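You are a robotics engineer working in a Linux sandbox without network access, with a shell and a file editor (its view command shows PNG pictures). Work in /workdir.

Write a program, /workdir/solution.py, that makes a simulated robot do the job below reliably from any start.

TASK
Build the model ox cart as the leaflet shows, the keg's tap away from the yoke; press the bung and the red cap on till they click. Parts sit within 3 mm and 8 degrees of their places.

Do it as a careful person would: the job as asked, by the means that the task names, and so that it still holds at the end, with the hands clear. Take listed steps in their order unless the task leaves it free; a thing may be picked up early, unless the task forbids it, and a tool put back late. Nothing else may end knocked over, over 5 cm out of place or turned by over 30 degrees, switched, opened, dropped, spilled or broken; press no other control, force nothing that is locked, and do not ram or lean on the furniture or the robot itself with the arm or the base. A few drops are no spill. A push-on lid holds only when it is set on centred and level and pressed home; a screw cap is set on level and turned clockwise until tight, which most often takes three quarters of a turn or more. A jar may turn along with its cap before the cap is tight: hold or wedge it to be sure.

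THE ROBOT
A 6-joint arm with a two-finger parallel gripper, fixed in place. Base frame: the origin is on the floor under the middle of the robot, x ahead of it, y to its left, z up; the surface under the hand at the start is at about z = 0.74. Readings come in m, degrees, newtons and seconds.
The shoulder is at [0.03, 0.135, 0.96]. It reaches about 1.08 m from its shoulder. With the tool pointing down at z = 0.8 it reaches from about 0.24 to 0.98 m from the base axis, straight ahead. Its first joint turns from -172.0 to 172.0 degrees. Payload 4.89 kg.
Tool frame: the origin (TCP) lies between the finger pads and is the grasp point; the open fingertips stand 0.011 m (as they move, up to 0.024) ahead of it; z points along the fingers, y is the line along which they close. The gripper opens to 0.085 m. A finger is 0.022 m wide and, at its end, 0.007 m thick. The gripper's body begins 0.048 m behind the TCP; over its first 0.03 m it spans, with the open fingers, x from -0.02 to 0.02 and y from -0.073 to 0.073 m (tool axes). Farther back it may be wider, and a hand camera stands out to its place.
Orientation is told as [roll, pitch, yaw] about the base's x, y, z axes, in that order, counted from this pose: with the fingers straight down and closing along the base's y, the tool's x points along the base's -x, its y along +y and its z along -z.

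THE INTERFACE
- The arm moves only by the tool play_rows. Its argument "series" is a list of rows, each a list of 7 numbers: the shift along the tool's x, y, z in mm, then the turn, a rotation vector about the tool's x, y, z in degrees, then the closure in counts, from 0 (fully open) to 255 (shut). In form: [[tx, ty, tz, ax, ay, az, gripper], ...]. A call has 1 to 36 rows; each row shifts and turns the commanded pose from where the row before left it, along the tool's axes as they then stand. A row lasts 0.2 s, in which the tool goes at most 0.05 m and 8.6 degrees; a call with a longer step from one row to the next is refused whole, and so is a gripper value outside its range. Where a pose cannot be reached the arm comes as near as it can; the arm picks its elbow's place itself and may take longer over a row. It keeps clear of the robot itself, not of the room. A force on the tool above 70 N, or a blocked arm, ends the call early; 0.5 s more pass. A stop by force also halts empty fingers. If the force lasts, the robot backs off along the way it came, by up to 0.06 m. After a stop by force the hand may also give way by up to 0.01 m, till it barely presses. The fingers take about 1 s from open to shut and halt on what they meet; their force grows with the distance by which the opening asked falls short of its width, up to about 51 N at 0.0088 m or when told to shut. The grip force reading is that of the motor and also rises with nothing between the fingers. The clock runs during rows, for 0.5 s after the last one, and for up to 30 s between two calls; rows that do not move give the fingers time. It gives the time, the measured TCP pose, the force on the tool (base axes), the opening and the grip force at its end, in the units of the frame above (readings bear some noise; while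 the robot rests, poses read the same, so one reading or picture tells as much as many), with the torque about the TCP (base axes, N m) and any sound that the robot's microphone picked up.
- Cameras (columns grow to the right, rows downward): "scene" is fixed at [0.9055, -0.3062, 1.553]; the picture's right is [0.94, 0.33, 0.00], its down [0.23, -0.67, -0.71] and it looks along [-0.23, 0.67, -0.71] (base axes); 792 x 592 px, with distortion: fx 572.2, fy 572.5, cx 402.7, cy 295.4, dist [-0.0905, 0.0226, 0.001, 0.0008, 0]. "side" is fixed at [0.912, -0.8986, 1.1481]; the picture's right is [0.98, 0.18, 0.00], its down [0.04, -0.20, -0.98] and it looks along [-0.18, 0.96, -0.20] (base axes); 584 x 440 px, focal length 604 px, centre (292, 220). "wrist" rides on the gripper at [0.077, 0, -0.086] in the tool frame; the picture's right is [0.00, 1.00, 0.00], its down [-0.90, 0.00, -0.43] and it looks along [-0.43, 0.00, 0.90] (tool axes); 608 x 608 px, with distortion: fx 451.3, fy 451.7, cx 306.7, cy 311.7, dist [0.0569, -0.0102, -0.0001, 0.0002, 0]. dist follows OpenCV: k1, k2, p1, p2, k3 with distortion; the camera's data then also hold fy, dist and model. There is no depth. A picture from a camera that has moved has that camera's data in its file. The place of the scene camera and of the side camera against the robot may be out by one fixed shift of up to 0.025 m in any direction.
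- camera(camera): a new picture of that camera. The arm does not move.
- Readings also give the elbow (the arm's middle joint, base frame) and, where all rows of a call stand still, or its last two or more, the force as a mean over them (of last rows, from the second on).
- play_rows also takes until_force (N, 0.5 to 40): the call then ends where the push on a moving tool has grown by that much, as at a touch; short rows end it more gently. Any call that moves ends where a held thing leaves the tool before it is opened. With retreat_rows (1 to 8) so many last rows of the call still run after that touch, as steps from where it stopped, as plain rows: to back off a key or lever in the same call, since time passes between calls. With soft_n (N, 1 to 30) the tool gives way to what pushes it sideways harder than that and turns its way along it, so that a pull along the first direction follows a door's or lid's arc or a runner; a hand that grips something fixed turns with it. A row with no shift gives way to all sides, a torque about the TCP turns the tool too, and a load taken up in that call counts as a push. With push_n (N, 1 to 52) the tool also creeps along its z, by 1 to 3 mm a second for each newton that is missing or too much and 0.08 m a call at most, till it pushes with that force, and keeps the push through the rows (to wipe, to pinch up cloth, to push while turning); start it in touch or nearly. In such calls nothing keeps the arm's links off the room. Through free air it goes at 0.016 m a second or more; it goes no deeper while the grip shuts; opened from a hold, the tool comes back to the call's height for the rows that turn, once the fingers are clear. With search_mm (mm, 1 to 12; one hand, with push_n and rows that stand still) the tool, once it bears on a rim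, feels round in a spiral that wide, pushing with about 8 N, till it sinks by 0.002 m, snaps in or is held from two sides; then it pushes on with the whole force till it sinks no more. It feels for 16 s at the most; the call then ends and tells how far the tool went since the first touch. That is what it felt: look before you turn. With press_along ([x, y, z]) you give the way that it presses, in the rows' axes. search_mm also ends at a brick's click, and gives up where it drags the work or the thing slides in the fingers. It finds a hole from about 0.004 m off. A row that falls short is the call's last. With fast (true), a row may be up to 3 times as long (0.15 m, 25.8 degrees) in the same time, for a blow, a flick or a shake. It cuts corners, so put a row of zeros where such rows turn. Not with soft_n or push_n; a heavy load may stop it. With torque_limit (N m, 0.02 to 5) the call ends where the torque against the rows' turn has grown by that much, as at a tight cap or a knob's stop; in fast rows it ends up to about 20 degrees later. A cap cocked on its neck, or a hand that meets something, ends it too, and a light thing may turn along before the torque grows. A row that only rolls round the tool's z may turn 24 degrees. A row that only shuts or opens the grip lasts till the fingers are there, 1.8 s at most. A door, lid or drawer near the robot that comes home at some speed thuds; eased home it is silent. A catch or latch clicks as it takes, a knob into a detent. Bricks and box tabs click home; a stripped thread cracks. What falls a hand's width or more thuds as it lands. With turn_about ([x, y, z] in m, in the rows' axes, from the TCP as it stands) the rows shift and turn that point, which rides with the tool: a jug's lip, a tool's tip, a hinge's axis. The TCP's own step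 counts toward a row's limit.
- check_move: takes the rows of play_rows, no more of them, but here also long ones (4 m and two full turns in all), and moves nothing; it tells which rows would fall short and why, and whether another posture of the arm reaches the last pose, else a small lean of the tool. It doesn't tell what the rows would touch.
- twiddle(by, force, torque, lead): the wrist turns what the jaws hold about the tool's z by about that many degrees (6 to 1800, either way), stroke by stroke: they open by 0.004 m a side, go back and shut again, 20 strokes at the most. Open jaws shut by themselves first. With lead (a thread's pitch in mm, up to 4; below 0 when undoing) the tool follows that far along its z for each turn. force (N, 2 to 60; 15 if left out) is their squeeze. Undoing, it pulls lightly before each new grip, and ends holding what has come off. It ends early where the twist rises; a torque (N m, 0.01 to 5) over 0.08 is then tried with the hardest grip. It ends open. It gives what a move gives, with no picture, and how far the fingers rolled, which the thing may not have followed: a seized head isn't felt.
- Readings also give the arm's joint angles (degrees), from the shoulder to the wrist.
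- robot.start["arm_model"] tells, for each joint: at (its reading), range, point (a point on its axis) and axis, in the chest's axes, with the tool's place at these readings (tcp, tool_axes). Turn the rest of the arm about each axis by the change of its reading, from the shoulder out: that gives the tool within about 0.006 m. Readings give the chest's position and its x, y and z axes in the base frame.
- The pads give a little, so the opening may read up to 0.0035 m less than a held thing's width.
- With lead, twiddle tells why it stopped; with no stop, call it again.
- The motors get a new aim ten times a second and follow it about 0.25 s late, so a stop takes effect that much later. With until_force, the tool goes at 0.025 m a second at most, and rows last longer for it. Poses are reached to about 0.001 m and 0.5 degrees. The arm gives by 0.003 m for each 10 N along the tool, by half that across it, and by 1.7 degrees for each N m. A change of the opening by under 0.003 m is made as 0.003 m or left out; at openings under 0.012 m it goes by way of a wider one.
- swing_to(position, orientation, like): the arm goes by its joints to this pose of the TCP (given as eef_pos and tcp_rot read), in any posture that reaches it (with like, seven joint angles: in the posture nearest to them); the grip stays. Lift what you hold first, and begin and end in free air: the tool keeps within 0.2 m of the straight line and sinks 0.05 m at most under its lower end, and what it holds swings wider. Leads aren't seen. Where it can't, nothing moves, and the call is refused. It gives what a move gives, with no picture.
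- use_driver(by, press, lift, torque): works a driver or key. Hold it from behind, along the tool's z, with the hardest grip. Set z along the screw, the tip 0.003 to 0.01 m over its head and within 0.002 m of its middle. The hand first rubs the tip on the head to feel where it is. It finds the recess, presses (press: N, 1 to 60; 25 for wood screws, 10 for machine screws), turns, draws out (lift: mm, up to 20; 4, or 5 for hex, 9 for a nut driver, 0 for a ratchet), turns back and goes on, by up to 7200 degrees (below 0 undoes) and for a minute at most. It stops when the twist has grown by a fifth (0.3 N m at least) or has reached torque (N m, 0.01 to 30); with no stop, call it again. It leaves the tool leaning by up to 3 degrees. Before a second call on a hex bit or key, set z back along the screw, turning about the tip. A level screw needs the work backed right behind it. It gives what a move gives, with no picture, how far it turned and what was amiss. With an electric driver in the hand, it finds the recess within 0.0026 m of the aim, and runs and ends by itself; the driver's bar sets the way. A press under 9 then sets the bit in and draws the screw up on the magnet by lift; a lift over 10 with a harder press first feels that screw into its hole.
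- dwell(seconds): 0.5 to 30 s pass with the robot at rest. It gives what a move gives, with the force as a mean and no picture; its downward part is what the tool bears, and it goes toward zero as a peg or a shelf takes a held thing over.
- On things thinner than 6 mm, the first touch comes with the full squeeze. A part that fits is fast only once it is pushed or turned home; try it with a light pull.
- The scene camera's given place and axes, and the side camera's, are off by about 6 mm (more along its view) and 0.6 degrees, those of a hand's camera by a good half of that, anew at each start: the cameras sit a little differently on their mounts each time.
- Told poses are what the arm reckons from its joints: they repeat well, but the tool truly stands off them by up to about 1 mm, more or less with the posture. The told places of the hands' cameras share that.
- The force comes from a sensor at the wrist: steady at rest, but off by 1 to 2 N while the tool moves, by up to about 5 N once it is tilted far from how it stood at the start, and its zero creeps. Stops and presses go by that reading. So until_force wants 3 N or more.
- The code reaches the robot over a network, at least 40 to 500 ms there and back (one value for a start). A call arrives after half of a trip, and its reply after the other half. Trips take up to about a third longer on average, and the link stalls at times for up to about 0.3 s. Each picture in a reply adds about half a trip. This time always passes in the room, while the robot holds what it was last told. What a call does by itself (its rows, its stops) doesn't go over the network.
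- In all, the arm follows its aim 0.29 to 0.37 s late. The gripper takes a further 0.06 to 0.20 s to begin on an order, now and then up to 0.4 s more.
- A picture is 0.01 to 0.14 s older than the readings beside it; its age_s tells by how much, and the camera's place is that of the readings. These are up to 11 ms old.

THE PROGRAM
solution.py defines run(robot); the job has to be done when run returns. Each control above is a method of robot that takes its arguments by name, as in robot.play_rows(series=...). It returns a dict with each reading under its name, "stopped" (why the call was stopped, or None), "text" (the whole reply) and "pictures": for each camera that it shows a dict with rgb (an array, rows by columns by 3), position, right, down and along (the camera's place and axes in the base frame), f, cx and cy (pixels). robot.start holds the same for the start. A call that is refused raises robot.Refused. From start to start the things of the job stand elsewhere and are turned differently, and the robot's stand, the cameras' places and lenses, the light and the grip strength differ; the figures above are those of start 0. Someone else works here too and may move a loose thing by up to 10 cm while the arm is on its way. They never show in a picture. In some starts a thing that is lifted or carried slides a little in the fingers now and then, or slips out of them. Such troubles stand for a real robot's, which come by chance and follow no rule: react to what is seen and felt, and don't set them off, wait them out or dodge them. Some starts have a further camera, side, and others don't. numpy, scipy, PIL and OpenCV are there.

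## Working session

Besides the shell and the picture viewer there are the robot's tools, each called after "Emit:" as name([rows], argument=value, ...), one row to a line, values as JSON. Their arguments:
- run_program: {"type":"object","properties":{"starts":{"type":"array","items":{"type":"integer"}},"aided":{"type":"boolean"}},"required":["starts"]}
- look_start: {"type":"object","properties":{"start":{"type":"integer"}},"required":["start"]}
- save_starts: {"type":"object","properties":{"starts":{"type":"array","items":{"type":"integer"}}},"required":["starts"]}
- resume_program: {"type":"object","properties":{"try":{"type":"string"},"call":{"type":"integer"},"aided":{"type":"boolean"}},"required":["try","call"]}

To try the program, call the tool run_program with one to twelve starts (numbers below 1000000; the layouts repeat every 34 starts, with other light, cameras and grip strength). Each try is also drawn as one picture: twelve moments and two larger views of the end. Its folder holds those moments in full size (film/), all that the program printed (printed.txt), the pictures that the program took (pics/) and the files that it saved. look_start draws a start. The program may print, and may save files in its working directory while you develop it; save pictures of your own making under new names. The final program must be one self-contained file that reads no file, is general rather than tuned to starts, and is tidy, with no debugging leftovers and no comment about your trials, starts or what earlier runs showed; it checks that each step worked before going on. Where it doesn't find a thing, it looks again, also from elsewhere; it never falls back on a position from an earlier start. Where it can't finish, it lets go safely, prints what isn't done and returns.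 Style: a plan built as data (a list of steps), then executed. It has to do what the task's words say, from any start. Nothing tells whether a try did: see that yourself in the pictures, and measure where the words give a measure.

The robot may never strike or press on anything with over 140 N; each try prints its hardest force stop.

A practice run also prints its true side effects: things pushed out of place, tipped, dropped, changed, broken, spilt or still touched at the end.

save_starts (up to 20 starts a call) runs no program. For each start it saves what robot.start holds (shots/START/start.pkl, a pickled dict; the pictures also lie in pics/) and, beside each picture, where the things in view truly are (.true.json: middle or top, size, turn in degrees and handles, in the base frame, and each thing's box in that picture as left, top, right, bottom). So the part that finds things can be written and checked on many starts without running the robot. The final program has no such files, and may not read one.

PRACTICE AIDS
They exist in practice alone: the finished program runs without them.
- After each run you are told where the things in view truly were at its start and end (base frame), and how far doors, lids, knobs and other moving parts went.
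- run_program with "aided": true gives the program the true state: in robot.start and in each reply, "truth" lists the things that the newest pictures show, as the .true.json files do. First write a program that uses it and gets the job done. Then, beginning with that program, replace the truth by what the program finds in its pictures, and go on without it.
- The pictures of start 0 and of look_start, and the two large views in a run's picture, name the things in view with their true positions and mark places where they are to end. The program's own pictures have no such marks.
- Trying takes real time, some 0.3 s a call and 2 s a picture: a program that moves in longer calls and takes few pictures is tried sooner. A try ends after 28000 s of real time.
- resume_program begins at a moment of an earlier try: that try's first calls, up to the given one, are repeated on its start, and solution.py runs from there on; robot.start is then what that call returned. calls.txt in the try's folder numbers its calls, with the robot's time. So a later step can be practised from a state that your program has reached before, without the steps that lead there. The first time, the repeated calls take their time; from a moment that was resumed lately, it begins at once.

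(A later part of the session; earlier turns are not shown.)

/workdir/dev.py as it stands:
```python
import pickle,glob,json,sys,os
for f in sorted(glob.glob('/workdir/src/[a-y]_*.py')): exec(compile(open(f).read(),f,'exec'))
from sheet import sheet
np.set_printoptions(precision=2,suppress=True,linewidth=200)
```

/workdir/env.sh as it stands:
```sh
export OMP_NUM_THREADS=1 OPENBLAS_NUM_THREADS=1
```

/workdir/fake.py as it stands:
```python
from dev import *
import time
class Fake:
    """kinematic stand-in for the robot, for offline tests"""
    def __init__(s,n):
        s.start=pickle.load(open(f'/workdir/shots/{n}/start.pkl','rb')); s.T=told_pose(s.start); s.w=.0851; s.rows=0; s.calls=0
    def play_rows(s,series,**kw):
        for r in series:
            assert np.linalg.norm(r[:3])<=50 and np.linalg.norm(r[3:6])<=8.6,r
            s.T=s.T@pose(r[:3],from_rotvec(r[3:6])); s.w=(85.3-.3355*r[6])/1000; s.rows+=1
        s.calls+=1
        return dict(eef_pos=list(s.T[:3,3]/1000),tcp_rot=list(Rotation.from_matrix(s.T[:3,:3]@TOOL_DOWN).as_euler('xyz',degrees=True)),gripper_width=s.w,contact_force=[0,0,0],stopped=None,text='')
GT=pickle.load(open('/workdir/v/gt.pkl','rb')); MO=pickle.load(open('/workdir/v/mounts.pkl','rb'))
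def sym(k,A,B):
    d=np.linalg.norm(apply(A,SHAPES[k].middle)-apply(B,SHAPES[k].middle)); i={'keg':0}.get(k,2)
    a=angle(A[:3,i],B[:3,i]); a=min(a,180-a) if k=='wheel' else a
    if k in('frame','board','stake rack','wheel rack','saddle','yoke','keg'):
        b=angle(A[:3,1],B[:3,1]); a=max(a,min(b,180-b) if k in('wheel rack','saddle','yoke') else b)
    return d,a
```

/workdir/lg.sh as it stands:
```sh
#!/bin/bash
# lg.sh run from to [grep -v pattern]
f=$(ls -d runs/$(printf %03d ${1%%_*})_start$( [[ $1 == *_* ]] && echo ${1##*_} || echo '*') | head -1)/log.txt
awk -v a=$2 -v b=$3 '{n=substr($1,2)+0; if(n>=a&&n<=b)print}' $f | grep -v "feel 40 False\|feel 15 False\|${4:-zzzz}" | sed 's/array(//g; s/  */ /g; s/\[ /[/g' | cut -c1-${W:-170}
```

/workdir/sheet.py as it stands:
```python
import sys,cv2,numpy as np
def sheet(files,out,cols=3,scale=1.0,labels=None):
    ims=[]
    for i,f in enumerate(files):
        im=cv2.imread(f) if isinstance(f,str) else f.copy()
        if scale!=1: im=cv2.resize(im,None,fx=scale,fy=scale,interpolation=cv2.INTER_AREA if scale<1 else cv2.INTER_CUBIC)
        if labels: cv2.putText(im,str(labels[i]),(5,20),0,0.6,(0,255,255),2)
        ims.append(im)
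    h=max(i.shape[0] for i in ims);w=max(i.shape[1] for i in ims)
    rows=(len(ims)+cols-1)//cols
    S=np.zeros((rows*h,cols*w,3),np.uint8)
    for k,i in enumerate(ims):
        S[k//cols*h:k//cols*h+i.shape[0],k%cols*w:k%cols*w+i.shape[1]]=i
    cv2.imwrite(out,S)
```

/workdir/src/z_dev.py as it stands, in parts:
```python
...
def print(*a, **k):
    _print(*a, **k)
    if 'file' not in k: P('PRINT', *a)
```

```bash
cd /workdir && ls -d runs/011* && free -m && df -h . | tail -1; for d in runs/011*; do echo $d $(ls $d | tr '\n' ' '); done; tail -5 runs/011_start17/log.txt; cat runs/011_start17/printed.txt | tail; dmesg 2>/dev/null | tail -5; ps aux --sort=-rss | head -5
```

```text
runs/011_start1
runs/011_start10
runs/011_start11
runs/011_start12
runs/011_start14
runs/011_start15
runs/011_start17
runs/011_start18
runs/011_start20
runs/011_start4
runs/011_start6
runs/011_start8
               total        used        free      shared  buff/cache   available
Mem:            3984         338        3687          13         165        3646
Swap:              0           0           0
/dev/vda        252G  3.2G   78G   4% /
runs/011_start1 ev.pkl log.txt mine pics printed.txt solution.py
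runs/011_start10 calls.txt ev.pkl film film.png log.txt mine pal.pkl pics printed.txt solution.py
runs/011_start11 ev.pkl log.txt mine pics printed.txt solution.py
runs/011_start12 ev.pkl log.txt mine pics printed.txt solution.py
runs/011_start14 calls.txt ev.pkl film film.png log.txt mine pal.pkl pics printed.txt solution.py
runs/011_start15 ev.pkl log.txt mine pics printed.txt solution.py
runs/011_start17 calls.txt ev.pkl film film.png log.txt mine pics printed.txt solution.py
runs/011_start18 calls.txt ev.pkl film film.png log.txt mine pal.pkl pics printed.txt solution.py
runs/011_start20 ev.pkl log.txt mine pics printed.txt solution.py
runs/011_start4 calls.txt ev.pkl film film.png log.txt mine pal.pkl pics printed.txt solution.py
runs/011_start6 ev.pkl log.txt mine pics printed.txt solution.py
runs/011_start8 ev.pkl log.txt mine pics printed.txt solution.py
[27 p13 35s]   spot frame 13 0.75 [568. 510. 740.]
[27 p13 36s]   spot full board 13 0.37 [698. 335. 739.]
[27 p13 37s]   spot full stake rack 13 0.71 [300. 776. 739.]
[27 p13 41s]   spot full wheel rack 13 0.58 [272. 539. 741.]
[65 p32 128s]   spot full board 32 0.58 [831. 200. 740.]
USER       PID %CPU %MEM    VSZ   RSS TTY      STAT START   TIME COMMAND
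root         1  0.7  0.3  65596 13616 ?        S<Ll Dec28   1:26 /process_api --firecracker-init --addr 0.0.0.0:2024 --max-ws-buffer-size 32768 --block-local-connections --log-vsock-port 5002 --control-vsock-port 5001 --listen-vsock-port 2024 --tcp-readiness-only --auth-required
agent    10736  0.0  0.1   7112  4232 ?        R    02:54   0:00 ps aux --sort=-rss
agent      434  0.0  0.0   6092  3280 ?        Ss   Dec28   0:00 bash /dev/fd/3
```

```bash
cd /workdir && W=170 ./lg.sh 11_4 0 200 | head -60
```

```text
[27 p13 40s] spot frame 13 0.81 [544. 487. 740.]
[27 p13 44s] spot full board 13 0.84 [861. 186. 740.]
[27 p13 51s] spot full stake rack 13 0.85 [327. 795. 740.]
[27 p13 58s] spot full wheel rack 13 0.78 [316. 611. 740.]
[36 p17 657s] spot keg 17 0.87 [704. 253. 786.]
[36 p17 682s] spot saddle 17 0.75 [657. 140. 751.]
[36 p17 709s] spot saddle 17 0.73 [468. 282. 750.]
[36 p17 723s] spot pin 17 0.81 [488. 905. 746.]
[36 p17 732s] spot pin 17 0.7 [275. 489. 746.]
[36 p17 748s] spot bung 17 0.84 [907. 332. 748.]
[36 p17 757s] spot cap 17 0.89 [618. 203. 740.]
[36 p17 757s] survey [73.92 0.73 -85.01] [0.01 -0.71 0.17 -0.02 0.01 -0.02] [('frame', [544.0, 487.0]), ('board', [790.0, 248.0]), ('stake rack', [351.0, 769.0]), ('wheel
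[36 p17 757s] take wheel [346.54 633.37 805.41] cost 0.3 tilt 0 0 ((0, 44, 0), [0., 0., 1.]), 12) open 23 23
[39 p18 766s] refit wheel True 0.81 [0.51 -0.43 -0.52 0. 0.03 0.06]
[42 p18 773s] feel 8 False before [-0.21 -0.22 -0.12] after [-0.3 -0.72 -0.97 -0.13 -0.22 -0.02] [0.5 0.3 0. ]
[44 p18 782s] held 12.2 [0. 0.3 -1.9] [-0.62 -0. -0.77 0. -0.24 0. ]
[47 p19 803s] sight 0.84 1 [-0.63 -0.01 5.67 -0.27 0.21 0.11]
[47 p19 803s] refit frame True 0.68 [0.35 -0.25 0.04 0.02 -0.01 -0.16]
[49 p19 811s] feel 9 False before [0. 0. 0.] after [-0.16 0.8 0.4 0.09 0.06 -0.04] [0.9 0.7 -0.4]
[50 p20 813s] sight 0.81 1 [0.03 0.01 0.04 -0.04 0.04 -0.02]
[50 p20 813s] refit frame True 0.77 [0.05 -0.17 0.03 -0.07 0.09 0.14]
[51 p20 822s] feel 9 False before [0. 0. 0.] after [-0.13 0.4 0.18 -0.35 -0.22 -0. ] [0.6 0.3 -0.6]
[54 p21 829s] refit frame True 0.87 [-0.32 0.08 -0.08 -0.01 0.11 0. ]
[54 p21 829s] sits wheel True 0.68 [0.16 0.07 0.27] [0.02 -0.31 0. ]
[54 p21 829s] take wheel [285.67 587.86 805.41] cost 0.3 tilt 0 0 ((0, 44, 0), [0., 0., 1.]), 12) open 23 23
[57 p22 838s] refit wheel True 0.86 [-0.13 -0.41 -0.03 0.03 -0.12 0.03]
[59 p22 843s] feel 8 False before [-0.03 -0.14 -0.73] after [0.05 -0.3 -1.65 0.04 -0.16 0.11] [0.3 0.4 0. ]
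[61 p22 850s] held 12.2 [0. 0. -2.] [-0.31 -0. -1.65 0. -0.07 -0. ]
[64 p23 870s] sight 0.92 1 [-0.42 -0.13 0.05 0.16 -0.53 -0.07]
[64 p23 870s] refit frame True 0.64 [0.78 0.43 -0.13 0.11 -0.12 -0.15]
[66 p23 877s] feel 9 True before [0.26 -0.16 -0.41] after [-5.83 -6.61 0.42 -0.05 -0.09 0.05] [-0.7 1.7 -0.3]
[67 p24 879s] sight 0.91 1 [-0. 0.04 0.04 -0.13 -0. 0.01]
[67 p24 879s] refit frame True 0.71 [-0.03 0.15 -0.01 0.01 -0.02 0.19]
[68 p24 892s] feel 9 False before [0. 0. 0.] after [-1.07 -0.79 0.25 -0.07 0.07 -0. ] [-1.2 0.3 -0.3]
[71 p25 898s] refit frame True 0.86 [0.13 0.49 0.07 0.11 -0.06 -0.02]
[71 p25 898s] sits wheel True 0.74 [-0.01 -0.03 -0.57] [-0.4 0.15 -0. ]
[77 p27 915s] spot pin 2 0.93 [0.85 -0.46 -0.07 -0.27 -0.08 1.85]
[77 p27 918s] take pin [275.42 487.8 746.2 ] cost 15.0 tilt 45 45 ((0, 0, 14.5), [0., 1., 0.]), 13) open 24 17.5
[80 p28 930s] refit pin True 0.85 [-0.11 -0.17 -0.39 -0.76 0.32 0.14]
[83 p28 937s] feel 8 False before [0.32 -0.16 0.17] after [0.66 0.57 0.34 0.15 -0.14 -0.09] [0.3 -2.1 0. ]
[85 p28 942s] held 12.9 [0.3 -2.1 -0.4] [0.31 0. 0.84 -0. 0.18 0. ]
[85 p28 943s] PRINT fit pin: there is no free way for the arm
[88 p29 949s] sight 0.94 1 [-1.56 -0.42 2.22 -0.51 0.66 0.46]
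[90 p29 955s] feel 7 False before [-0.03 0.45 0.13] after [-0.14 -0.25 0.19 0. -0.03 -0.13] [-0.1 -2.4 -0.2]
[97 p31 973s] spot pin 2 0.87 [2.6 0.65 1.87 -0.05 -0.17 1.15]
[97 p31 976s] take pin [277.85 488.21 746.25] cost 0.1 tilt 0 0 ((0, 0, 9.5), [0., 1., 0.]), 13) open 24 24
[99 p32 985s] refit pin True 0.82 [-0.4 0.2 -0.05 0.65 -0.26 0.06]
[102 p32 992s] feel 8 False before [0.11 -0.27 0.13] after [0.16 -0.08 -0.42 0.09 -0.18 0.03] [0.3 0.2 -0.2]
[104 p32 997s] held 12.9 [0.5 0. -1.1] [-0.11 -0. -0.32 0. 0.04 -0. ]
[107 p33 1013s] sight 0.94 1 [-0.48 0.01 -0.5 -0.01 1.38 -0.08]
[109 p33 1020s] feel 7 True before [-0.27 -0.52 -0.49] after [-0.29 0.06 2. 0.03 -0.01 -0.2 ] [0.5 -0.1 0.3]
[117 p35 1039s] spot pin 2 0.88 [3.76 -0.97 -0.07 0.22 -0.13 0.09]
[117 p35 1040s] take pin [553.51 274.09 746.39] cost 11.4 tilt 60 30 ((0, 0, 9.5), [0., 1., 0.]), 13) open 24 24
[121 p36 1053s] refit pin True 0.9 [0.06 -0.13 -0.25 -0.13 -0.02 -0.01]
[124 p36 1060s] feel 8 False before [-0.09 -0.23 0.31] after [0.08 -0.53 0.85 0.19 -0.06 0.12] [2.9 1.4 2.1]
[126 p36 1066s] held 12.5 [2.6 1.2 1.2] [-0.65 -0. 0.92 0. -0.19 -0. ]
[129 p37 1080s] sight 0.9 1 [0.66 0.17 0.36 -0.34 0.66 0.21]
[129 p37 1080s] refit frame True 0.79 [-0.63 -1.72 -0.17 -0.19 0.09 -0.19]
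[131 p37 1089s] feel 9 False before [0.15 0.24 -0.22] after [-0.85 0.56 3.28 -0.11 -0.22 -0.1 ] [-2. 0.8 7.4]
[134 p38 1096s] refit frame True 0.74 [-0.19 -0.4 0.05 -0.06 0.04 0.05]
```

```bash
cd /workdir && W=170 ./lg.sh 11_4 130 300 | grep -v "spot\|PRINT" | head; echo ----; W=170 ./lg.sh 11_18 36 175 | grep -v "feel 8 F" | head -70
```

```text
[131 p37 1089s] feel 9 False before [0.15 0.24 -0.22] after [-0.85 0.56 3.28 -0.11 -0.22 -0.1 ] [-2. 0.8 7.4]
[134 p38 1096s] refit frame True 0.74 [-0.19 -0.4 0.05 -0.06 0.04 0.05]
[134 p38 1096s] sits pin True 0.76 [0.05 -0.57 1.31] [3.09 -0.18 0. ]
[141 p40 1114s] feel 10 False before [-0.1 0.1 0.1] after [-0.1 0.3 -0.1 0. 0. 0. ] [0.7 1.4 -0.5]
[147 p42 1125s] feel 10 False before [-0.2 0.1 0.2] after [0. -0.3 -0.2 -0. 0. -0.1] [1. 1.2 -0.4]
[179 p57 1193s] feel 10 False before [-0.1 0.1 0.1] after [-0.1 -0.2 -0.2 0. 0. 0. ] [0.9 0.9 -0.9]
[185 p59 1203s] feel 10 False before [-0.1 0.1 0.2] after [-0.2 0.2 -0.1 0. 0. 0. ] [0.9 1.2 -0.6]
[191 p61 1214s] feel 10 False before [-0.1 0.1 0. ] after [-0.3 0.1 -0.1 -0. 0. -0.1] [1.1 1.2 -0.5]
[223 p76 1278s] feel 10 False before [-0.1 0.1 0.1] after [-0.2 0.1 0.5 0.1 -0. 0. ] [1. 1. -0.8]
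[229 p78 1290s] feel 10 False before [-0.2 -0. 0. ] after [0. 0.4 0.5 0. 0. -0.1] [1. 1.2 -0.8]
----
[36 p17 652s] spot keg 17 0.89 [683. 253. 768.]
[36 p17 672s] spot saddle 17 0.61 [1001. 381. 751.]
[36 p17 695s] spot saddle 17 0.56 [798. 152. 751.]
[36 p17 711s] spot pin 17 0.87 [525. 848. 745.]
[36 p17 727s] spot pin 17 0.81 [364. 911. 746.]
[36 p17 741s] spot bung 17 0.92 [952. 147. 749.]
[36 p17 753s] spot cap 17 0.83 [915. 429. 740.]
[36 p17 753s] survey [79.05 -1.32 -81.82] [-0.4 -1.05 0.05 0.09 -0.05 0.01] [('frame', [602.0, 528.0]), ('board', [871.0, 303.0]), ('stake rack', [419.0, 751.0]), ('wheel
[36 p17 754s] take wheel [391.72 622.98 804.93] cost 0.3 tilt 0 0 ((0, 44, 0), [0., 0., 1.]), 12) open 23 23
[39 p18 761s] refit wheel True 0.88 [0.16 0.28 -0.2 -0.17 0.03 -0.06]
[44 p18 778s] held 12.0 [-0.1 0.1 -1.2] [-0.22 -0. 0.02 0. 0.02 0. ]
[47 p19 794s] sight 0.92 1 [0.38 -0.21 0.16 0.33 0.47 0.14]
[47 p19 794s] refit frame True 0.68 [0.58 0.47 -0.01 -0.03 -0.06 0.14]
[49 p19 805s] feel 9 False before [0.09 0.24 -0.28] after [-2.02 1.75 -0.88 0.13 0.25 0.23] [-4.7 2.3 -0.3]
[50 p20 807s] sight 0.87 1 [0.21 -0.05 3.8 0.08 -0.09 -0.02]
[50 p20 808s] refit frame False 0.14 [0. 0. 0. 0. 0. 0.]
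[51 p20 812s] feel 25 False before [-2.02 1.75 -0.88] after [0.15 0.71 -0.99 -0.1 -0.07 0.13] [0. -0.2 -1.2]
[51 p20 812s] PRINT fit wheel: the frame is not where it was
[55 p21 832s] sight 0.89 1 [0.32 0.42 0.06 -0.3 0.39 -0.39]
[57 p21 842s] feel 7 True before [-0.5 0.04 -0.31] after [-0.21 0.26 2.66 -0.07 -0.2 0.25] [-0.1 -0.1 0.1]
[64 p23 861s] spot frame 2 0.86 [7.98 -5.85 -0. -0.02 0.01 1.04]
[68 p25 875s] spot wheel 2 0.77 [1.78 -0.35 -1.1 69.78 -106.51 126.97]
[68 p25 875s] take wheel [393.49 622.82 804.49] cost 0.3 tilt 0 0 ((0, 44, 0), [0., 0., 1.]), 12) open 23 23
[71 p26 885s] refit wheel True 0.85 [0.02 -0.05 0.01 0.13 0.09 -0.12]
[76 p26 901s] held 12.0 [-0.3 0.3 -1.8] [0.21 -0. -0.46 0. 0.19 0. ]
[79 p27 919s] sight 0.97 1 [-2.28 -0.22 -0.05 0.31 -2.84 -0.02]
[79 p27 919s] refit frame True 0.7 [0.65 0.62 0.04 -0.01 -0.01 0.1 ]
[81 p27 928s] feel 9 False before [-0.11 -0.32 -0.96] after [-0.57 0.76 -0.1 0.21 -0.11 -0.17] [-1. 2.5 2.5]
[82 p28 930s] sight 0.91 1 [-0.07 0.07 0.03 -0.22 -0.09 0.01]
[82 p28 930s] refit frame True 0.84 [-0.41 -0.17 0.17 0.03 -0.01 -0.16]
[83 p28 941s] feel 9 False before [0. 0. 0.] after [-0.04 -0.32 0.11 0.08 -0.06 -0. ] [-1.4 3.2 3.5]
[86 p29 950s] refit frame True 0.88 [0.1 0.01 -0.15 0.04 -0.12 0.06]
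[86 p29 950s] sits wheel True 0.75 [0.1 -0.25 0.12] [-0.04 -0.18 -0. ]
[86 p29 950s] take wheel [328.06 581.46 804.97] cost 0.3 tilt 0 0 ((0, 44, 0), [0., 0., 1.]), 12) open 23 23
[89 p30 958s] refit wheel True 0.88 [0.38 0.33 0.28 0.16 0.07 -0.05]
[93 p30 972s] held 12.0 [-0.5 0.2 -1.7] [0.3 -0. -0.8 0. 0.11 0. ]
[96 p31 991s] sight 0.85 1 [0.64 -0.1 0.04 -0.12 0.79 0.05]
[96 p31 991s] refit frame True 0.6 [-0.6 0.55 -0.14 0.11 0.14 0.1 ]
[98 p31 1000s] feel 9 False before [-0.39 -0.15 0.08] after [0.56 -0.43 0.71 0.03 0.04 -0.24] [2.2 1.4 0.1]
[99 p32 1002s] sight 0.92 1 [-0.03 0.04 0.06 -0.05 -0.04 -0. ]
[99 p32 1002s] refit frame True 0.82 [0.06 -0.09 0.05 0.01 0.05 -0.13]
[100 p32 1013s] feel 9 False before [0. 0. 0.] after [0.53 0.01 0.01 -0.08 0.06 0.1 ] [1.7 1.2 0.8]
[103 p33 1020s] refit frame True 0.91 [-0.2 -0.17 0.03 0.03 0.01 0. ]
[103 p33 1020s] sits wheel True 0.76 [0.18 -0.51 -0.16] [0.15 0.06 -0. ]
[108 p35 1033s] spot pin 2 0.86 [-0.42 1.1 -0.18 0.79 8.26 0.1 ]
[108 p35 1034s] take pin [524.18 850.37 745.17] cost 3.1 tilt 15 15 ((0, 0, 9.5), [0., 1., 0.]), 13) open 24 24
[111 p36 1042s] refit pin False 0.01 [0. 0. 0. 0. 0. 0.]
[111 p36 1042s] PRINT fit pin: the pin is not where it was
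[113 p36 1045s] feel 10 False before [-0.1 -0. -0.1] after [0. 0.1 0.1 0. 0. 0. ] [-0.1 0. 0.1]
[117 p38 1054s] spot pin 2 0.91 [-56.91 35.58 0.24 19.09 -178.8 0.33]
[121 p40 1064s] spot pin 2 0.87 [0.22 -0.41 0.28 -0.4 0.05 -0.15]
[125 p42 1077s] spot pin 2 0.89 [-0.1 0.98 0.34 0.19 -0.1 0.08]
[125 p42 1077s] PRINT fit pin: the hand can't get at the pin
[127 p42 1081s] feel 10 False before [0. 0. 0.3] after [-0.1 -0.1 0. 0. 0. 0. ] [1.1 -0.2 -0.3]
[157 p57 1148s] spot pin 2 0.88 [-0.04 0.14 -0.16 0.22 0.03 0.13]
[157 p57 1149s] take pin [467.09 885.64 745.53] cost 7.2 tilt 15 15 ((0, 0, 14.5), [0., 1., 0.]), 13) open 24 24
[160 p58 1157s] refit pin True 0.82 [-0.33 0.44 -0.11 0.2 0.03 -0.13]
[165 p58 1170s] held 12.8 [0. -0.3 -0.1] [-0.5 -0. -0.5 -0. -0.09 0. ]
[168 p59 1184s] sight 0.99 1 [-0.25 0.02 -0.64 -0.01 -2.16 -0.01]
[170 p59 1191s] feel 7 False before [-0.2 0.65 -0.23] after [-0.08 1.13 1.57 -0.12 0.17 -0.19] [-0.3 -0.5 3.7]
```

```bash
cd /workdir && W=160 ./lg.sh 11_10 36 420 | grep -v "feel 8 F\|held\|refit [a-z]* True 0.[6789]" | head -90
```

```text
[36 p17 153s] spot keg 17 0.91 [665. 372. 786.]
[36 p17 681s] spot saddle 17 0.73 [509. 343. 751.]
[36 p17 706s] spot saddle 17 0.66 [863. 359. 751.]
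[36 p17 723s] spot pin 17 0.83 [251. 528. 746.]
[36 p17 737s] spot pin 17 0.79 [403. 938. 746.]
[36 p17 749s] spot bung 17 0.83 [700. 93. 749.]
[36 p17 770s] spot cap 17 0.94 [792. 395. 740.]
[36 p17 770s] survey [76.98 3.49 -87.61] [0.94 -0.38 -0.01 0.02 -0.05 0.03] [('frame', [453.0, 514.0]), ('board', [685.0, 257.0]), ('stake rack', [296.0, 781.0]
[36 p17 771s] take wheel [232.42 653.19 805.18] cost 0.3 tilt 0 0 ((0, 44, 0), [0., 0., 1.]), 12) open 23 23
[47 p19 812s] sight 0.9 1 [0.74 -0.01 0.17 -0.09 0.93 -0.15]
[49 p19 821s] feel 9 False before [-0.23 0.42 -0.75] after [-0.01 -0.46 -0.59 0.13 0.06 -0.1 ] [0.2 -0.8 0.1]
[50 p20 823s] sight 0.97 1 [-0.07 -0.01 0.13 0.05 -0.08 -0.15]
[51 p20 833s] feel 9 False before [0. 0. 0.] after [0.25 0.01 -0.05 -0.16 -0.12 0. ] [1.3 -2.6 0. ]
[54 p21 842s] sits wheel True 0.83 [0.11 -0.28 0.1 ] [-0.01 0.08 0. ]
[54 p21 842s] take wheel [165.08 617.94 805.26] cost 0.3 tilt 0 0 ((0, 44, 0), [0., 0., 1.]), 12) open 23 23
[64 p23 880s] sight 0.87 1 [0.45 -0.16 0.16 0.14 0.56 -0.06]
[64 p23 880s] refit frame True 0.56 [0.64 -0.17 -0.08 -0.11 -0.05 0.13]
[66 p23 889s] feel 9 False before [-0.36 0.15 -0.55] after [-0.27 0.26 0.02 -0.11 -0.05 -0.01] [-0.9 0.2 0.1]
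[67 p24 891s] sight 0.86 1 [-0.02 -0.03 0.09 0.03 -0.02 0.04]
[68 p24 902s] feel 9 False before [0. 0. 0.] after [0.22 -0.29 -0.13 0.14 -0.02 -0. ] [-0.9 1. 0.3]
[71 p25 910s] sits wheel True 0.8 [-0.07 -0.19 -0.21] [0.18 0.33 0. ]
[76 p27 926s] spot pin 2 0.88 [-0.38 0.52 -0.37 -0.26 -0.31 0.23]
[76 p27 927s] take pin [250.23 527.55 745.96] cost 10.2 tilt 45 45 ((0, 0, 14.5), [0., 1., 0.]), 13) open 24 24
[86 p29 967s] sight 0.85 1 [0.36 0.14 0.15 0.48 0.52 -0.31]
[88 p29 976s] feel 9 False before [-0.36 0.36 0.35] after [0.24 0.78 2.3 0.22 0.08 -0.05] [0.4 4.5 6. ]
[91 p30 983s] sits pin True 0.49 [-0.02 -0.7 0.25] [-0.91 0.66 0. ]
[96 p32 997s] spot pin 2 0.9 [-0.11 0.94 -0.49 -1.37 0.87 -0.04]
[96 p32 997s] PRINT fit pin: the hand can't get at the pin
[98 p32 1002s] feel 10 False before [-0.1 -0. 0. ] after [-0.2 0. -0.6 0. 0. 0. ] [-0.2 1.2 0.3]
[102 p34 1011s] spot pin 2 0.85 [-0.21 -0.67 0.8 -0.19 0.08 0.16]
[102 p34 1013s] take pin [403.09 938.74 746.28] cost 7.7 tilt 30 30 ((0, 0, 9.5), [0., 1., 0.]), 13) open 24 24
[113 p36 1059s] sight 0.96 1 [0.84 0.07 1.01 -0.07 -1.99 0.34]
[115 p36 1067s] feel 7 False before [0.37 -0.21 0.47] after [0.33 0.1 2.18 -0.13 -0.09 -0.14] [0.2 0.9 2.7]
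[122 p38 1086s] spot pin 2 0.91 [0.42 -0.2 -0.92 127.1 -127.12 1.14]
[122 p38 1086s] take pin [575.82 749.87 745.64] cost 9.3 tilt 52 38 ((0, 0, 14.5), [0., 1., 0.]), 13) open 24 24
[133 p40 1126s] sight 0.83 1 [1.39 -0.08 -0.09 0.08 -3.64 -0.02]
[135 p40 1134s] feel 9 False before [0.22 -0.14 -0.04] after [-0.1 0.42 2.85 -0.1 -0.09 0.01] [-4.7 0.1 10. ]
[138 p41 1142s] sits pin True 0.86 [0.18 0.66 0.85] [-5.72 -1.25 -0. ]
[143 p43 1158s] spot saddle 2 0.83 [-0.27 0.36 -0.72 0.21 0.62 0.07]
[143 p43 1158s] take saddle [508.44 343.18 755.43] cost 1.1 tilt 0 0 ((0, 0, 6), [1., 0., 0.]), 14) open 25 25
[154 p45 1202s] sight 0.93 3 [1.19 -0.04 2.19 0.1 -0.44 -0.06]
[156 p45 1210s] feel 9 False before [-0.12 -0.11 -0.24] after [0.51 0.37 2.16 0.14 -0.12 0.12] [-0.8 -1.1 6. ]
[159 p46 1217s] sits saddle True 0.63 [0.47 -0.73 -0.34] [0.33 0.09 -0.04]
[164 p48 1232s] spot saddle 2 0.83 [0.01 0.34 -0.67 0.22 -0.59 -0.2 ]
[164 p48 1232s] take saddle [863.21 359.28 755.38] cost 1.1 tilt 0 0 ((0, 0, 6), [1., 0., 0.]), 14) open 25 25
[175 p50 1267s] sight 0.88 1 [0.32 0.08 0.16 1.67 -0.64 -0.03]
[177 p50 1275s] feel 9 False before [-0.34 -0.48 0.2 ] after [0.14 0.2 1.88 -0.09 0.33 -0.01] [0.2 -0.5 3.4]
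[180 p51 1284s] sits saddle True 0.76 [0.53 0.02 -0.48] [-0.46 0.07 -0.01]
[188 p54 1311s] spot keg 3 0.87 [-0.18 0.12 -0.08 0.32 -0.21 -0.24]
[188 p54 1313s] take keg [673.97 378.59 786.02] cost 0.0 tilt 0 0 ((0, 0, 0), [0., 1., 0.]), 57) open 68 68
[199 p56 1349s] sight 0.91 1 [0.29 -0.04 -0.44 0.07 0.71 0.19]
[201 p56 1357s] feel 9 False before [-0.08 0.01 -0.62] after [0.16 -0.13 2.52 -0.28 0.21 0. ] [-0.9 -0.9 6.2]
[204 p57 1365s] sits keg True 0.88 [-0.2 -0.31 0.39] [0.07 -0.17 0.09]
[209 p59 1384s] spot bung 2 0.87 [-0.3 -0.1 -0.25 -0.37 0.17 0.18]
[209 p59 1391s] take bung [697.8 97.3 748.73] cost 1.3 tilt 0 0 ((0, 0, 8.5), [0., 1., 0.]), 18) open 29 29
[221 p61 1440s] sight 0.95 1 [0.26 -0.05 0.15 0.02 -0.13 0.06]
[223 p61 1448s] feel 7 False before [-0.06 -0.1 -0.28] after [0.32 0.16 1.6 0.26 -0.14 0.11] [-0.7 -0.7 4.6]
[230 p63 1466s] spot bung 2 0.93 [0.53 -0.59 0.12 126.91 -127.14 -0.4 ]
[230 p63 1467s] take bung [500.88 349.63 748.64] cost 8.7 tilt 45 45 ((0, 0, 13.5), [0., 1., 0.]), 18) open 29 29
[240 p65 1504s] sight 0.83 1 [0.89 0.44 0.33 -0.22 0.59 0.28]
[242 p65 1514s] feel 9 True before [-0.97 0.18 -0.18] after [-1. -0.42 8.95 0.1 -0. 0.01] [-1.7 0.8 3.5]
[245 p66 1521s] sits bung False 0.7 [-0.63 -0.04 2.55] [2.4 -12.19 -0. ]
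[253 p69 1543s] sits bung True 0.91 [-2. 0.23 2. ] [2.76 -12.53 -0. ]
[255 p70 1547s] sits bung True 0.9 [-1.16 0.65 -0.37] [-0.76 -11.55 0. ]
[258 p70 1554s] feel 4 True before [-0.11 0.09 0.13] after [-0.25 0.03 15.65 0.05 0.12 0.17] [-0.1 -0.2 1.7]
[259 p70 1560s] push 15 [0.7 -0.4 -1.6] [-2.2 -3.6 14.9]
[260 p70 1567s] TEXT None ['heard: snap'] [-3.9, -4.3, 30.1]
[260 p70 1567s] push 30 [-0.5 -0. -3. ] [-3.9 -4.3 30.1]
[271 p74 1602s] sits wheel True 0.67 [0.12 -0.76 0.38] [-0.6 0.12 -0. ]
[271 p74 1603s] sits wheel True 0.81 [-0.06 -0.63 -0.04] [0.06 0.1 0. ]
[271 p74 1603s] sits pin True 0.83 [0.28 -0.64 0.12] [4.14 1.04 -0. ]
[271 p74 1603s] sits pin True 0.84 [-0.63 0.79 0.4 ] [-4.91 -0.8 -0. ]
[271 p74 1603s] sits saddle False 0.11 [0.47 -0.73 -0.34] [0.33 0.09 -0.04]
[271 p74 1603s] sits saddle False 0.0 [0.47 -0.73 -0.34] [0.33 0.09 -0.04]
[278 p77 1624s] sits saddle False 0.05 [0.47 -0.73 -0.34] [0.33 0.09 -0.04]
[278 p77 1624s] sits saddle False 0.09 [0.53 0.02 -0.48] [-0.46 0.07 -0.01]
[278 p77 1624s] sits saddle False 0.0 [0.53 0.02 -0.48] [-0.46 0.07 -0.01]
[285 p80 1643s] sits saddle False 0.06 [0.53 0.02 -0.48] [-0.46 0.07 -0.01]
[285 p80 1643s] sits keg False 0.22 [0.84 -0.66 0.93] [0.03 -0.58 0.01]
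[285 p80 1643s] sits keg False 0.0 [0.84 -0.66 0.93] [0.03 -0.58 0.01]
[291 p83 1660s] sits keg False 0.14 [0.84 -0.66 0.93] [0.03 -0.58 0.01]
[291 p83 1660s] sits bung False 0.37 [-1.27 0.28 0.59] [0.81 -7.77 -0. ]
[291 p83 1660s] sits bung False 0.0 [-1.27 0.28 0.59] [0.81 -7.77 -0. ]
[298 p86 1680s] sits bung False 0.54 [-2.6 -0.3 -0.55] [1.44 -12.53 -0. ]
[298 p86 1680s] PRINT check cart: out of place: saddle, saddle, keg, bung
[300 p86 1683s] feel 10 False before [-0.1 -0.1 0. ] after [0. -0.1 -0. 0. 0. 0. ] [0.9 0.5 -1.1]
[305 p88 1698s] spot saddle 2 0.14 [0.76 0.47 0.52 -0.21 0.16 0.08]
[311 p91 1714s] spot saddle 3 0.18 [1.12 0.4 0.51 0.07 -0.05 -0.07]
[349 p110 1798s] spot saddle 19 0.17 [0.84 0.58 0.89 0.59 0.36 0.09]
[375 p123 1856s] spot saddle 13 0.18 [0.54 0.55 -0.1 0.1 0.15 0.75]
```

```bash
cd /workdir && . ./env.sh && S=0.9 C=3 python rv.py 11_10 65 66 70 72 82 85
```

```text
(no output)
```

View /workdir/v/a.png

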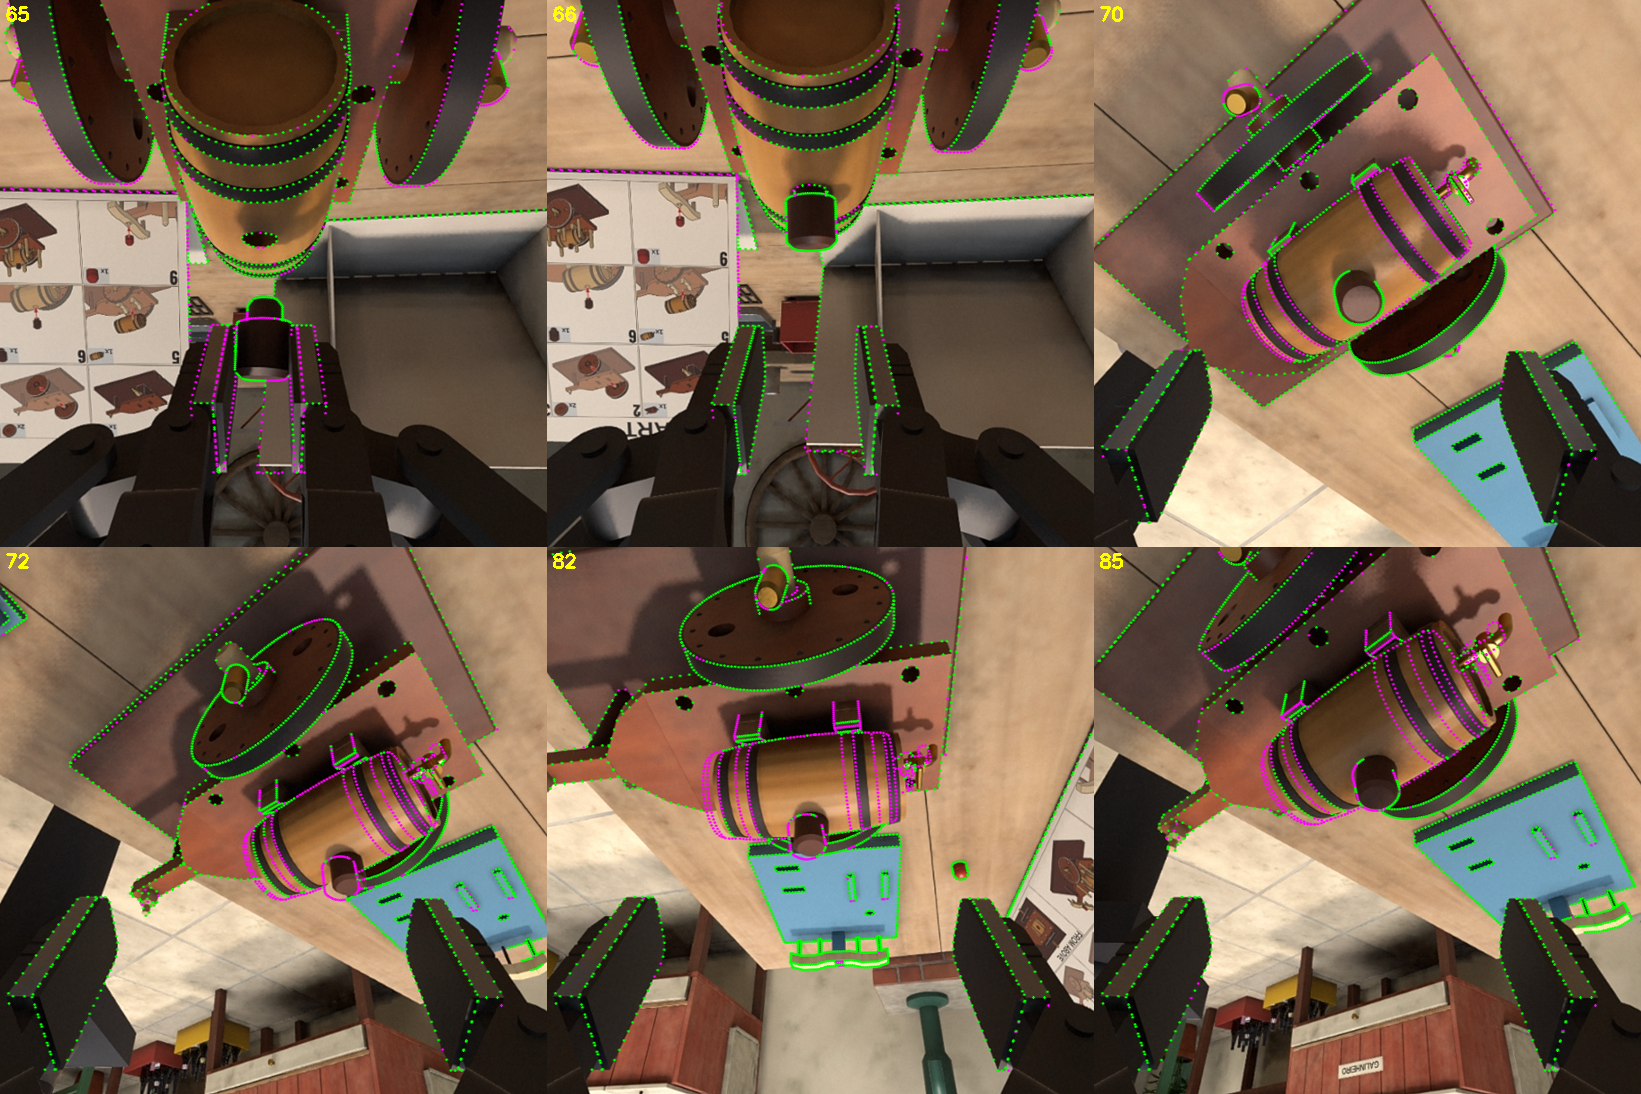

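```bash
cd /workdir && W=160 ./lg.sh 11_14 70 470 | grep -v "feel 8 F\|held\|refit [a-z]* True 0.[6789]\|spot" | awk '/out of place/{print;exit}{print}' | cut -c1-150 | head -100
```

```text
[71 p25 876s] sits wheel True 0.8 [-0.01 -0.37 -0.29] [0.29 0.52 0. ]
[76 p27 892s] take pin [683.14 569.69 745.98] cost 0.1 tilt 0 0 ((0, 0, 9.5), [0., 1., 0.]), 13) open 24 24
[87 p29 928s] sight 0.94 1 [0.04 0.01 -0.01 0.06 -0.03 -0.06]
[89 p29 935s] feel 7 False before [-0.45 0.34 -0.68] after [-0.45 0.18 1.53 0.1 -0.07 0.19] [-0.8 0.3 4.7]
[96 p31 953s] take pin [550.46 624.15 745.61] cost 0.5 tilt 0 0 ((0, 0, 9.5), [0., 1., 0.]), 13) open 24 24
[106 p33 979s] sight 1.0 1 [-0.75 0.01 -0.53 0.06 0.04 0.02]
[108 p33 985s] feel 7 False before [0.46 0.19 -0.95] after [0.16 0.27 1.54 0.04 0.02 0.11] [-1.1 -0.3 4. ]
[115 p35 1002s] take pin [551.16 624.78 745.35] cost 0.5 tilt 0 0 ((0, 0, 9.5), [0., 1., 0.]), 13) open 24 24
[124 p37 1026s] sight 0.98 1 [-0.81 0. -0.67 0.09 -0.6 -0.17]
[126 p37 1032s] feel 7 False before [-0.06 -0.16 -0.59] after [0.11 -0.03 1.55 -0.02 0.09 -0.2 ] [0. 0.8 4.9]
[133 p39 1050s] take pin [550.93 624.29 745.53] cost 0.5 tilt 0 0 ((0, 0, 9.5), [0., 1., 0.]), 13) open 24 24
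[143 p41 1077s] sight 0.99 1 [-0.43 0.04 -0.61 0.07 -1.62 -0.17]
[145 p41 1083s] feel 7 False before [-0.37 -0.48 -0.74] after [-0.82 0.22 1.54 0.08 -0.03 0.2 ] [-1. 0.3 3.9]
[152 p43 1101s] take pin [549.94 625.21 745.51] cost 0.5 tilt 0 0 ((0, 0, 9.5), [0., 1., 0.]), 13) open 24 24
[162 p45 1127s] sight 1.0 1 [-0.72 0.02 -0.54 0.07 -0.11 -0.03]
[164 p45 1133s] feel 7 False before [0.06 0.09 -0.68] after [0.18 0.63 1.73 0.07 -0.14 0.07] [-1.1 0.1 4.3]
[171 p47 1151s] take pin [551.15 624.75 745.63] cost 0.5 tilt 0 0 ((0, 0, 9.5), [0., 1., 0.]), 13) open 24 24
[181 p49 1176s] sight 1.0 1 [-0.82 0.04 -0.59 0.06 -0.06 0.06]
[183 p49 1183s] feel 7 False before [-0.21 -0.29 -1.02] after [-0. 0.09 1.44 0.07 -0.05 0.07] [-1.7 0.7 5.8]
[190 p51 1198s] take pin [550.87 624.62 745.56] cost 0.5 tilt 0 0 ((0, 0, 9.5), [0., 1., 0.]), 13) open 24 24
[199 p53 1220s] sight 1.0 1 [-0.82 0.05 -0.61 0.05 -0.13 -0.08]
[201 p53 1227s] feel 7 False before [-0.18 -0.1 -0.01] after [-0.25 0.15 1.68 0.14 0.14 -0.09] [-0.4 2. 1.6]
[208 p55 1244s] take pin [550.61 624.74 745.3 ] cost 0.5 tilt 0 0 ((0, 0, 9.5), [0., 1., 0.]), 13) open 24 24
[218 p57 1268s] sight 1.0 1 [-0.79 -0. -0.59 0.07 -0.18 -0.15]
[220 p57 1275s] feel 7 False before [-0.04 -0.35 -0.68] after [0.15 -0.2 1.24 0.07 0.24 0.08] [-1.7 0.5 4. ]
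[227 p59 1292s] take pin [551. 624.3 745.59] cost 0.5 tilt 0 0 ((0, 0, 9.5), [0., 1., 0.]), 13) open 24 24
[237 p61 1317s] sight 1.0 1 [-0.82 -0.01 -0.61 0.08 -0.18 -0. ]
[239 p61 1324s] feel 7 False before [0.01 -0.25 -0.64] after [0.21 0.04 1.48 0.27 0.1 0.04] [-1.4 0.9 4.9]
[241 p61 1328s] PRINT fit pin: the pin is not in its place
[243 p61 1331s] feel 10 False before [0. -0.1 -0.3] after [0.1 -0.3 -0.2 -0. -0. -0.1] [0. 1. 0.5]
[248 p63 1344s] take pin [550.7 624.5 745.82] cost 9.0 tilt 53 37 ((0, 0, 14.5), [0., 1., 0.]), 13) open 24 24
[259 p65 1379s] sight 0.75 1 [0.45 -0.17 0.23 0.22 0.31 -0.12]
[261 p65 1383s] feel 9 True before [-0.22 0.49 -0.05] after [-0.28 0.55 25.73 0.12 0.03 0.03] [-0.1 2.9 0.5]
[262 p65 1385s] feel 25 False before [0. 0. 0.] after [-0.02 -0.41 0.03 0.12 0.03 0.03] [0.1 3.8 -0.5]
[263 p66 1386s] sight 0.69 1 [0.13 -0.05 0.04 0.12 0.12 -0.1 ]
[265 p66 1391s] feel 12 True before [0.02 -0.03 -0.22] after [0.36 -0. 25.58 0.19 -0.06 0.13] [-0.4 3.3 1.2]
[266 p66 1393s] feel 25 False before [0. 0. 0.] after [-0.57 0.34 -0.22 -0.46 0.16 0. ] [0. 2.5 -0.1]
[267 p67 1395s] sight 0.63 1 [0.02 0.03 0.02 -0.1 -0.1 0.06]
[272 p68 1408s] sits pin True 0.58 [0.06 -0.24 -0.05] [-0.13 -0.86 0. ]
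[277 p70 1424s] take pin [390.32 572.1 745.63] cost 0.5 tilt 0 0 ((0, 0, 9.5), [0., 1., 0.]), 13) open 24 24
[287 p72 1450s] sight 0.96 1 [-0.33 -0.01 -0.29 -0. -0.2 -0.06]
[289 p72 1456s] feel 7 False before [0.02 0.28 -0.53] after [-0.18 0.6 1.25 0.2 -0.27 -0.11] [-1. 0.8 3.3]
[296 p74 1470s] take pin [548.98 622.93 745.76] cost 8.9 tilt 60 30 ((0, 0, 9.5), [0., 1., 0.]), 13) open 24 24
[307 p76 1501s] sight 0.86 1 [0.4 -0.02 0.23 -0.05 0.19 -0. ]
[309 p76 1509s] feel 9 True before [-0.04 -0.14 0. ] after [-0.52 -0.1 2.71 -0.08 0.03 -0.04] [-0.3 1.5 0.6]
[312 p77 1514s] sits pin True 0.79 [0.37 -0.32 -0.27] [4.47 -2.05 0. ]
[317 p79 1527s] take saddle [944.83 214.32 755.53] cost 2.7 tilt 0 0 ((0, 0, 6), [1., 0., 0.]), 14) open 25 25
[328 p81 1554s] sight 0.91 1 [-0.74 0.03 -0.45 -0.29 0.56 -0.02]
[330 p81 1560s] feel 9 False before [-0.14 0.14 -0.23] after [0.21 0.46 2.56 -0.3 -0.02 0.17] [-2. 1.1 7.5]
[333 p82 1564s] sits saddle True 0.9 [-0.48 0.24 -0.51] [0.32 0.04 0.15]
[338 p84 1577s] take saddle [889.27 34.31 755.35] cost 1.1 tilt 0 0 ((0, 0, 6), [1., 0., 0.]), 14) open 25 25
[349 p86 1603s] sight 0.98 1 [-0.01 -0.04 -0.05 0.07 0.14 -0. ]
[351 p86 1608s] feel 9 True before [-0.3 -0.27 -0.67] after [-0.15 0.69 10.45 0.03 0.01 -0.24] [-1.5 3.9 2. ]
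[352 p86 1610s] feel 25 False before [0. 0. 0.] after [0.05 -0.78 -0.35 -0.06 -0.04 0.16] [-0.1 2.1 -0.4]
[353 p87 1611s] sight 0.97 1 [0.01 0.02 -0.03 -0.07 0.03 -0. ]
[355 p87 1618s] feel 12 False before [0.41 -0.88 -0.47] after [0.35 -0.18 1.83 -0.22 0.04 0.15] [-2.6 5.4 5.5]
[358 p88 1623s] sits saddle True 0.89 [-0.45 0.33 -0.25] [0.26 -0.23 0.21]
[365 p91 1645s] take keg [715.85 243.09 786.38] cost 0.0 tilt 0 0 ((0, 0, 0), [0., 1., 0.]), 57) open 68 68
[376 p93 1681s] sight 0.92 1 [-0.61 -0.01 -0.36 0.53 1.47 0.08]
[378 p93 1688s] feel 9 True before [0.43 -0.16 -0.63] after [-0.28 -0.37 3.29 -0.17 0.36 0.05] [0.4 2.4 0.3]
[381 p94 1693s] sits keg True 0.91 [-0.64 0.25 0.48] [-0.08 -0.24 0.18]
[386 p96 1711s] take bung [807.61 308.25 748.57] cost 0.0 tilt 0 0 ((0, 0, 8.5), [0., 1., 0.]), 18) open 29 29
[389 p97 1724s] refit bung False 0.0 [0. 0. 0. 0. -0. 0.]
[389 p97 1724s] PRINT fit bung: the bung is not where it was
[391 p97 1726s] feel 10 False before [-0.1 0. -0.1] after [-0.3 0. 0.1 0. 0. 0. ] [0.2 1.1 0.7]
[401 p101 1758s] take bung [738.03 373.03 748.8 ] cost 0.0 tilt 0 0 ((0, 0, 8.5), [0., 1., 0.]), 18) open 29 29
[411 p103 1790s] sight 0.97 1 [-0.41 -0.06 -0.17 -0.01 0.3 0.21]
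[413 p103 1796s] feel 7 False before [0. -0.2 -0.45] after [-0.2 -0.58 1.76 -0.09 -0.22 0.22] [-1.8 0.8 5.2]
[420 p105 1811s] take bung [749.97 349.35 748.08] cost 9.1 tilt 52 37 ((0, 0, 13.5), [0., 1., 0.]), 18) open 29 29
[431 p107 1843s] sight 0.85 1 [-0.33 -0.53 -0.17 -0. -0.39 -0.06]
[433 p107 1851s] feel 9 True before [-0.26 -0.08 0.25] after [-0.63 0.36 7.56 -0.52 -0.16 -0.12] [-0.1 1.1 0.6]
[436 p108 1856s] sits bung True 0.85 [-0.07 -0.63 5.01] [2.05 0.84 0. ]
[438 p109 1860s] sits bung True 0.89 [0.36 -0.51 5.07] [2.16 -2.62 -0. ]
[441 p109 1865s] feel 4 True before [-0.32 -0.25 -0.21] after [0.68 -0.06 12.1 0.12 -0.01 -0.16] [0.4 2.3 1. ]
[442 p109 1870s] TEXT None ['heard: snap'] [-1.5, 1.4, 13.0]
[442 p109 1870s] push 15 [-0.6 -0.3 -5.5] [-1.5 1.4 13. ]
[453 p113 1898s] sits wheel True 0.81 [0. -0.93 0.18] [0.09 -0.11 0. ]
[453 p113 1898s] sits wheel True 0.61 [-0.13 -0.75 -0.03] [-0.05 0.21 -0. ]
[453 p113 1898s] sits pin True 0.79 [-0.28 -0.34 0.38] [2.69 -0.42 -0. ]
[453 p113 1898s] sits pin True 0.87 [0.33 -0.61 0.24] [3.37 1.68 0. ]
[453 p113 1898s] sits saddle False 0.17 [-0.48 0.24 -0.51] [0.32 0.04 0.15]
[453 p113 1898s] sits saddle False 0.0 [-0.48 0.24 -0.51] [0.32 0.04 0.15]
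[461 p116 1920s] sits saddle False 0.08 [-0.48 0.24 -0.51] [0.32 0.04 0.15]
[461 p116 1920s] sits saddle False 0.18 [-0.45 0.33 -0.25] [0.26 -0.23 0.21]
[461 p116 1920s] sits saddle False 0.0 [-0.45 0.33 -0.25] [0.26 -0.23 0.21]
[468 p119 1937s] sits saddle False 0.1 [-0.45 0.33 -0.25] [0.26 -0.23 0.21]
[468 p119 1937s] sits keg True 0.88 [-0.74 -0.12 0.55] [-0.04 -0.04 0. ]
[468 p119 1938s] sits bung True 0.93 [-0.08 -0.04 -0.05] [-0.21 0.17 -0. ]
[468 p119 1938s] PRINT check cart: out of place: saddle, saddle
```

```bash
cd /workdir && cat t11.py t13.py; . ./env.sh; python - <<'EOF'
import resource,time
def m(t): print(t, resource.getrusage(0).ru_maxrss//1024)
import numpy; m('np')
import cv2; m('cv')
from scipy.spatial import ConvexHull; m('sp')
from scipy.spatial.transform import Rotation; m('rot')
t=time.time()
from dev import *; m('all'); print(time.time()-t)
EOF
```

```text
from fake import *
out={}
for n in [int(a) for a in sys.argv[1:]] or (0,2,3,5,7,9,12,13,16,21,23,29):
    run=f'007_start{n}'; L=pickle.load(open(f'runs/{run}/log.pkl','rb')); P=[l['pic'] for l in L]
    sc=Scene(Fake(n)); t0=time.time()
    sc.sweep=lambda k:P[:11]
    sc.views_of=lambda *a:[sc.view(p) for p in P[11:15]]
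    sc.survey()
    msg=f'{n}: mount {sc.mount[:3,3]-MO[run][0][:3,3]} {rotvec(sc.mount[:3,:3]@MO[run][0][:3,:3].T)} n={len(sc.things)} '
    for t in sc.things:
        e=[sym(t.kind,t.T,U) for k,U in GT[run] if k==t.kind]
        if not e: msg+=f'{t.kind}@{t.T[:2,3].round()}{bearing(t.T[:3,1]):.0f} '
        elif min(e)[0]>2 or min(e)[1]>5: msg+=f'{t.kind} ERR{np.round(min(e))} '
    print(msg,round(time.time()-t0),flush=True)
    pickle.dump([(t.kind,t.T,sc.things.index(t.host) if t.host else None) for t in sc.things],open(f'v/scene{n}.pkl','wb'))
from fake import *
def scene(n):
    b=Builder(Fake(n)); sc=b.scene; sc.mount=MO[f'007_start{n}'][0]
    L=pickle.load(open(f'v/scene{n}.pkl','rb')); sc.things=[Thing(k,T) for k,T,h in L]
    for t,(k,T,h) in zip(sc.things,L): t.host=sc.things[h] if h is not None else None
    return b,sc
if __name__=='__main__':
  K=Kinematics(Fake(0).start)

  for n in [int(a) for a in sys.argv[1:]]:
    b,sc=scene(n); msg=f'{n}: '; T0=time.time()
    for number,step in enumerate(PLAN):
        if step.action!='fit': continue
        try: part=b.choose(step)
        except Setback as e: msg+=f'{e}; '; continue
        t0=time.time(); msg+=part.kind
        for _ in range(7):
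            if not part.host:
                for T in sc.vantages(part,2,170+1.1*part.shape.radius):
                    try: sc.travel(T)
                    except Blocked: msg+=' Vblocked'
            room=sc.room(part); goal=Site(room,part.kind,*b.goal(step))
            mv=next_move(Site(room,part.kind,part.T,LIFT),goal,lambda:sc.free_places(part,3))
            if not mv: msg+=' NONE'; break
            tl=lambda T:angle(T[:3,2],-Z)
            msg+=f' {mv.cost:.0f}' + (f'({tl(mv.take.tool):.0f},{tl(mv.put.tool):.0f})' if tl(mv.take.tool)+tl(mv.put.tool)>3 else '')
            try:
                sc.arm.open_to(85); sc.travel(shifted(mv.take.tool,STAND_OFF*mv.take.way)); sc.arm.open_to(mv.grasp.pinch.width); sc.arm.line(shifted(mv.take.tool,LIFT)); sc.held,sc.in_hand=part,inv(mv.grasp.T)
                out=mv.site.out; sc.travel(shifted(mv.put.tool,out+12*unit(out)))
            except Blocked: msg+=' BLOCKED'+('put' if sc.held else 'take')
            sc.held=None; part.T=mv.put.tool@inv(mv.grasp.T); part.host=None; sc.arm.line(shifted(mv.put.tool,STAND_OFF*mv.put.way)); sc.arm.open_to(mv.put.opening)
            if mv.site is goal: break
        part.T=b.goal(step)[0]; part.host=b.host(step); b.fitted[number]=part
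        msg+=f' [{time.time()-t0:.0f}s]; ' if time.time()-t0>3 else '; '
    print(msg,round(time.time()-T0),sc.robot.rows,flush=True)
np 27
cv 42
sp 77
rot 77
all 85
0.1920156478881836
```

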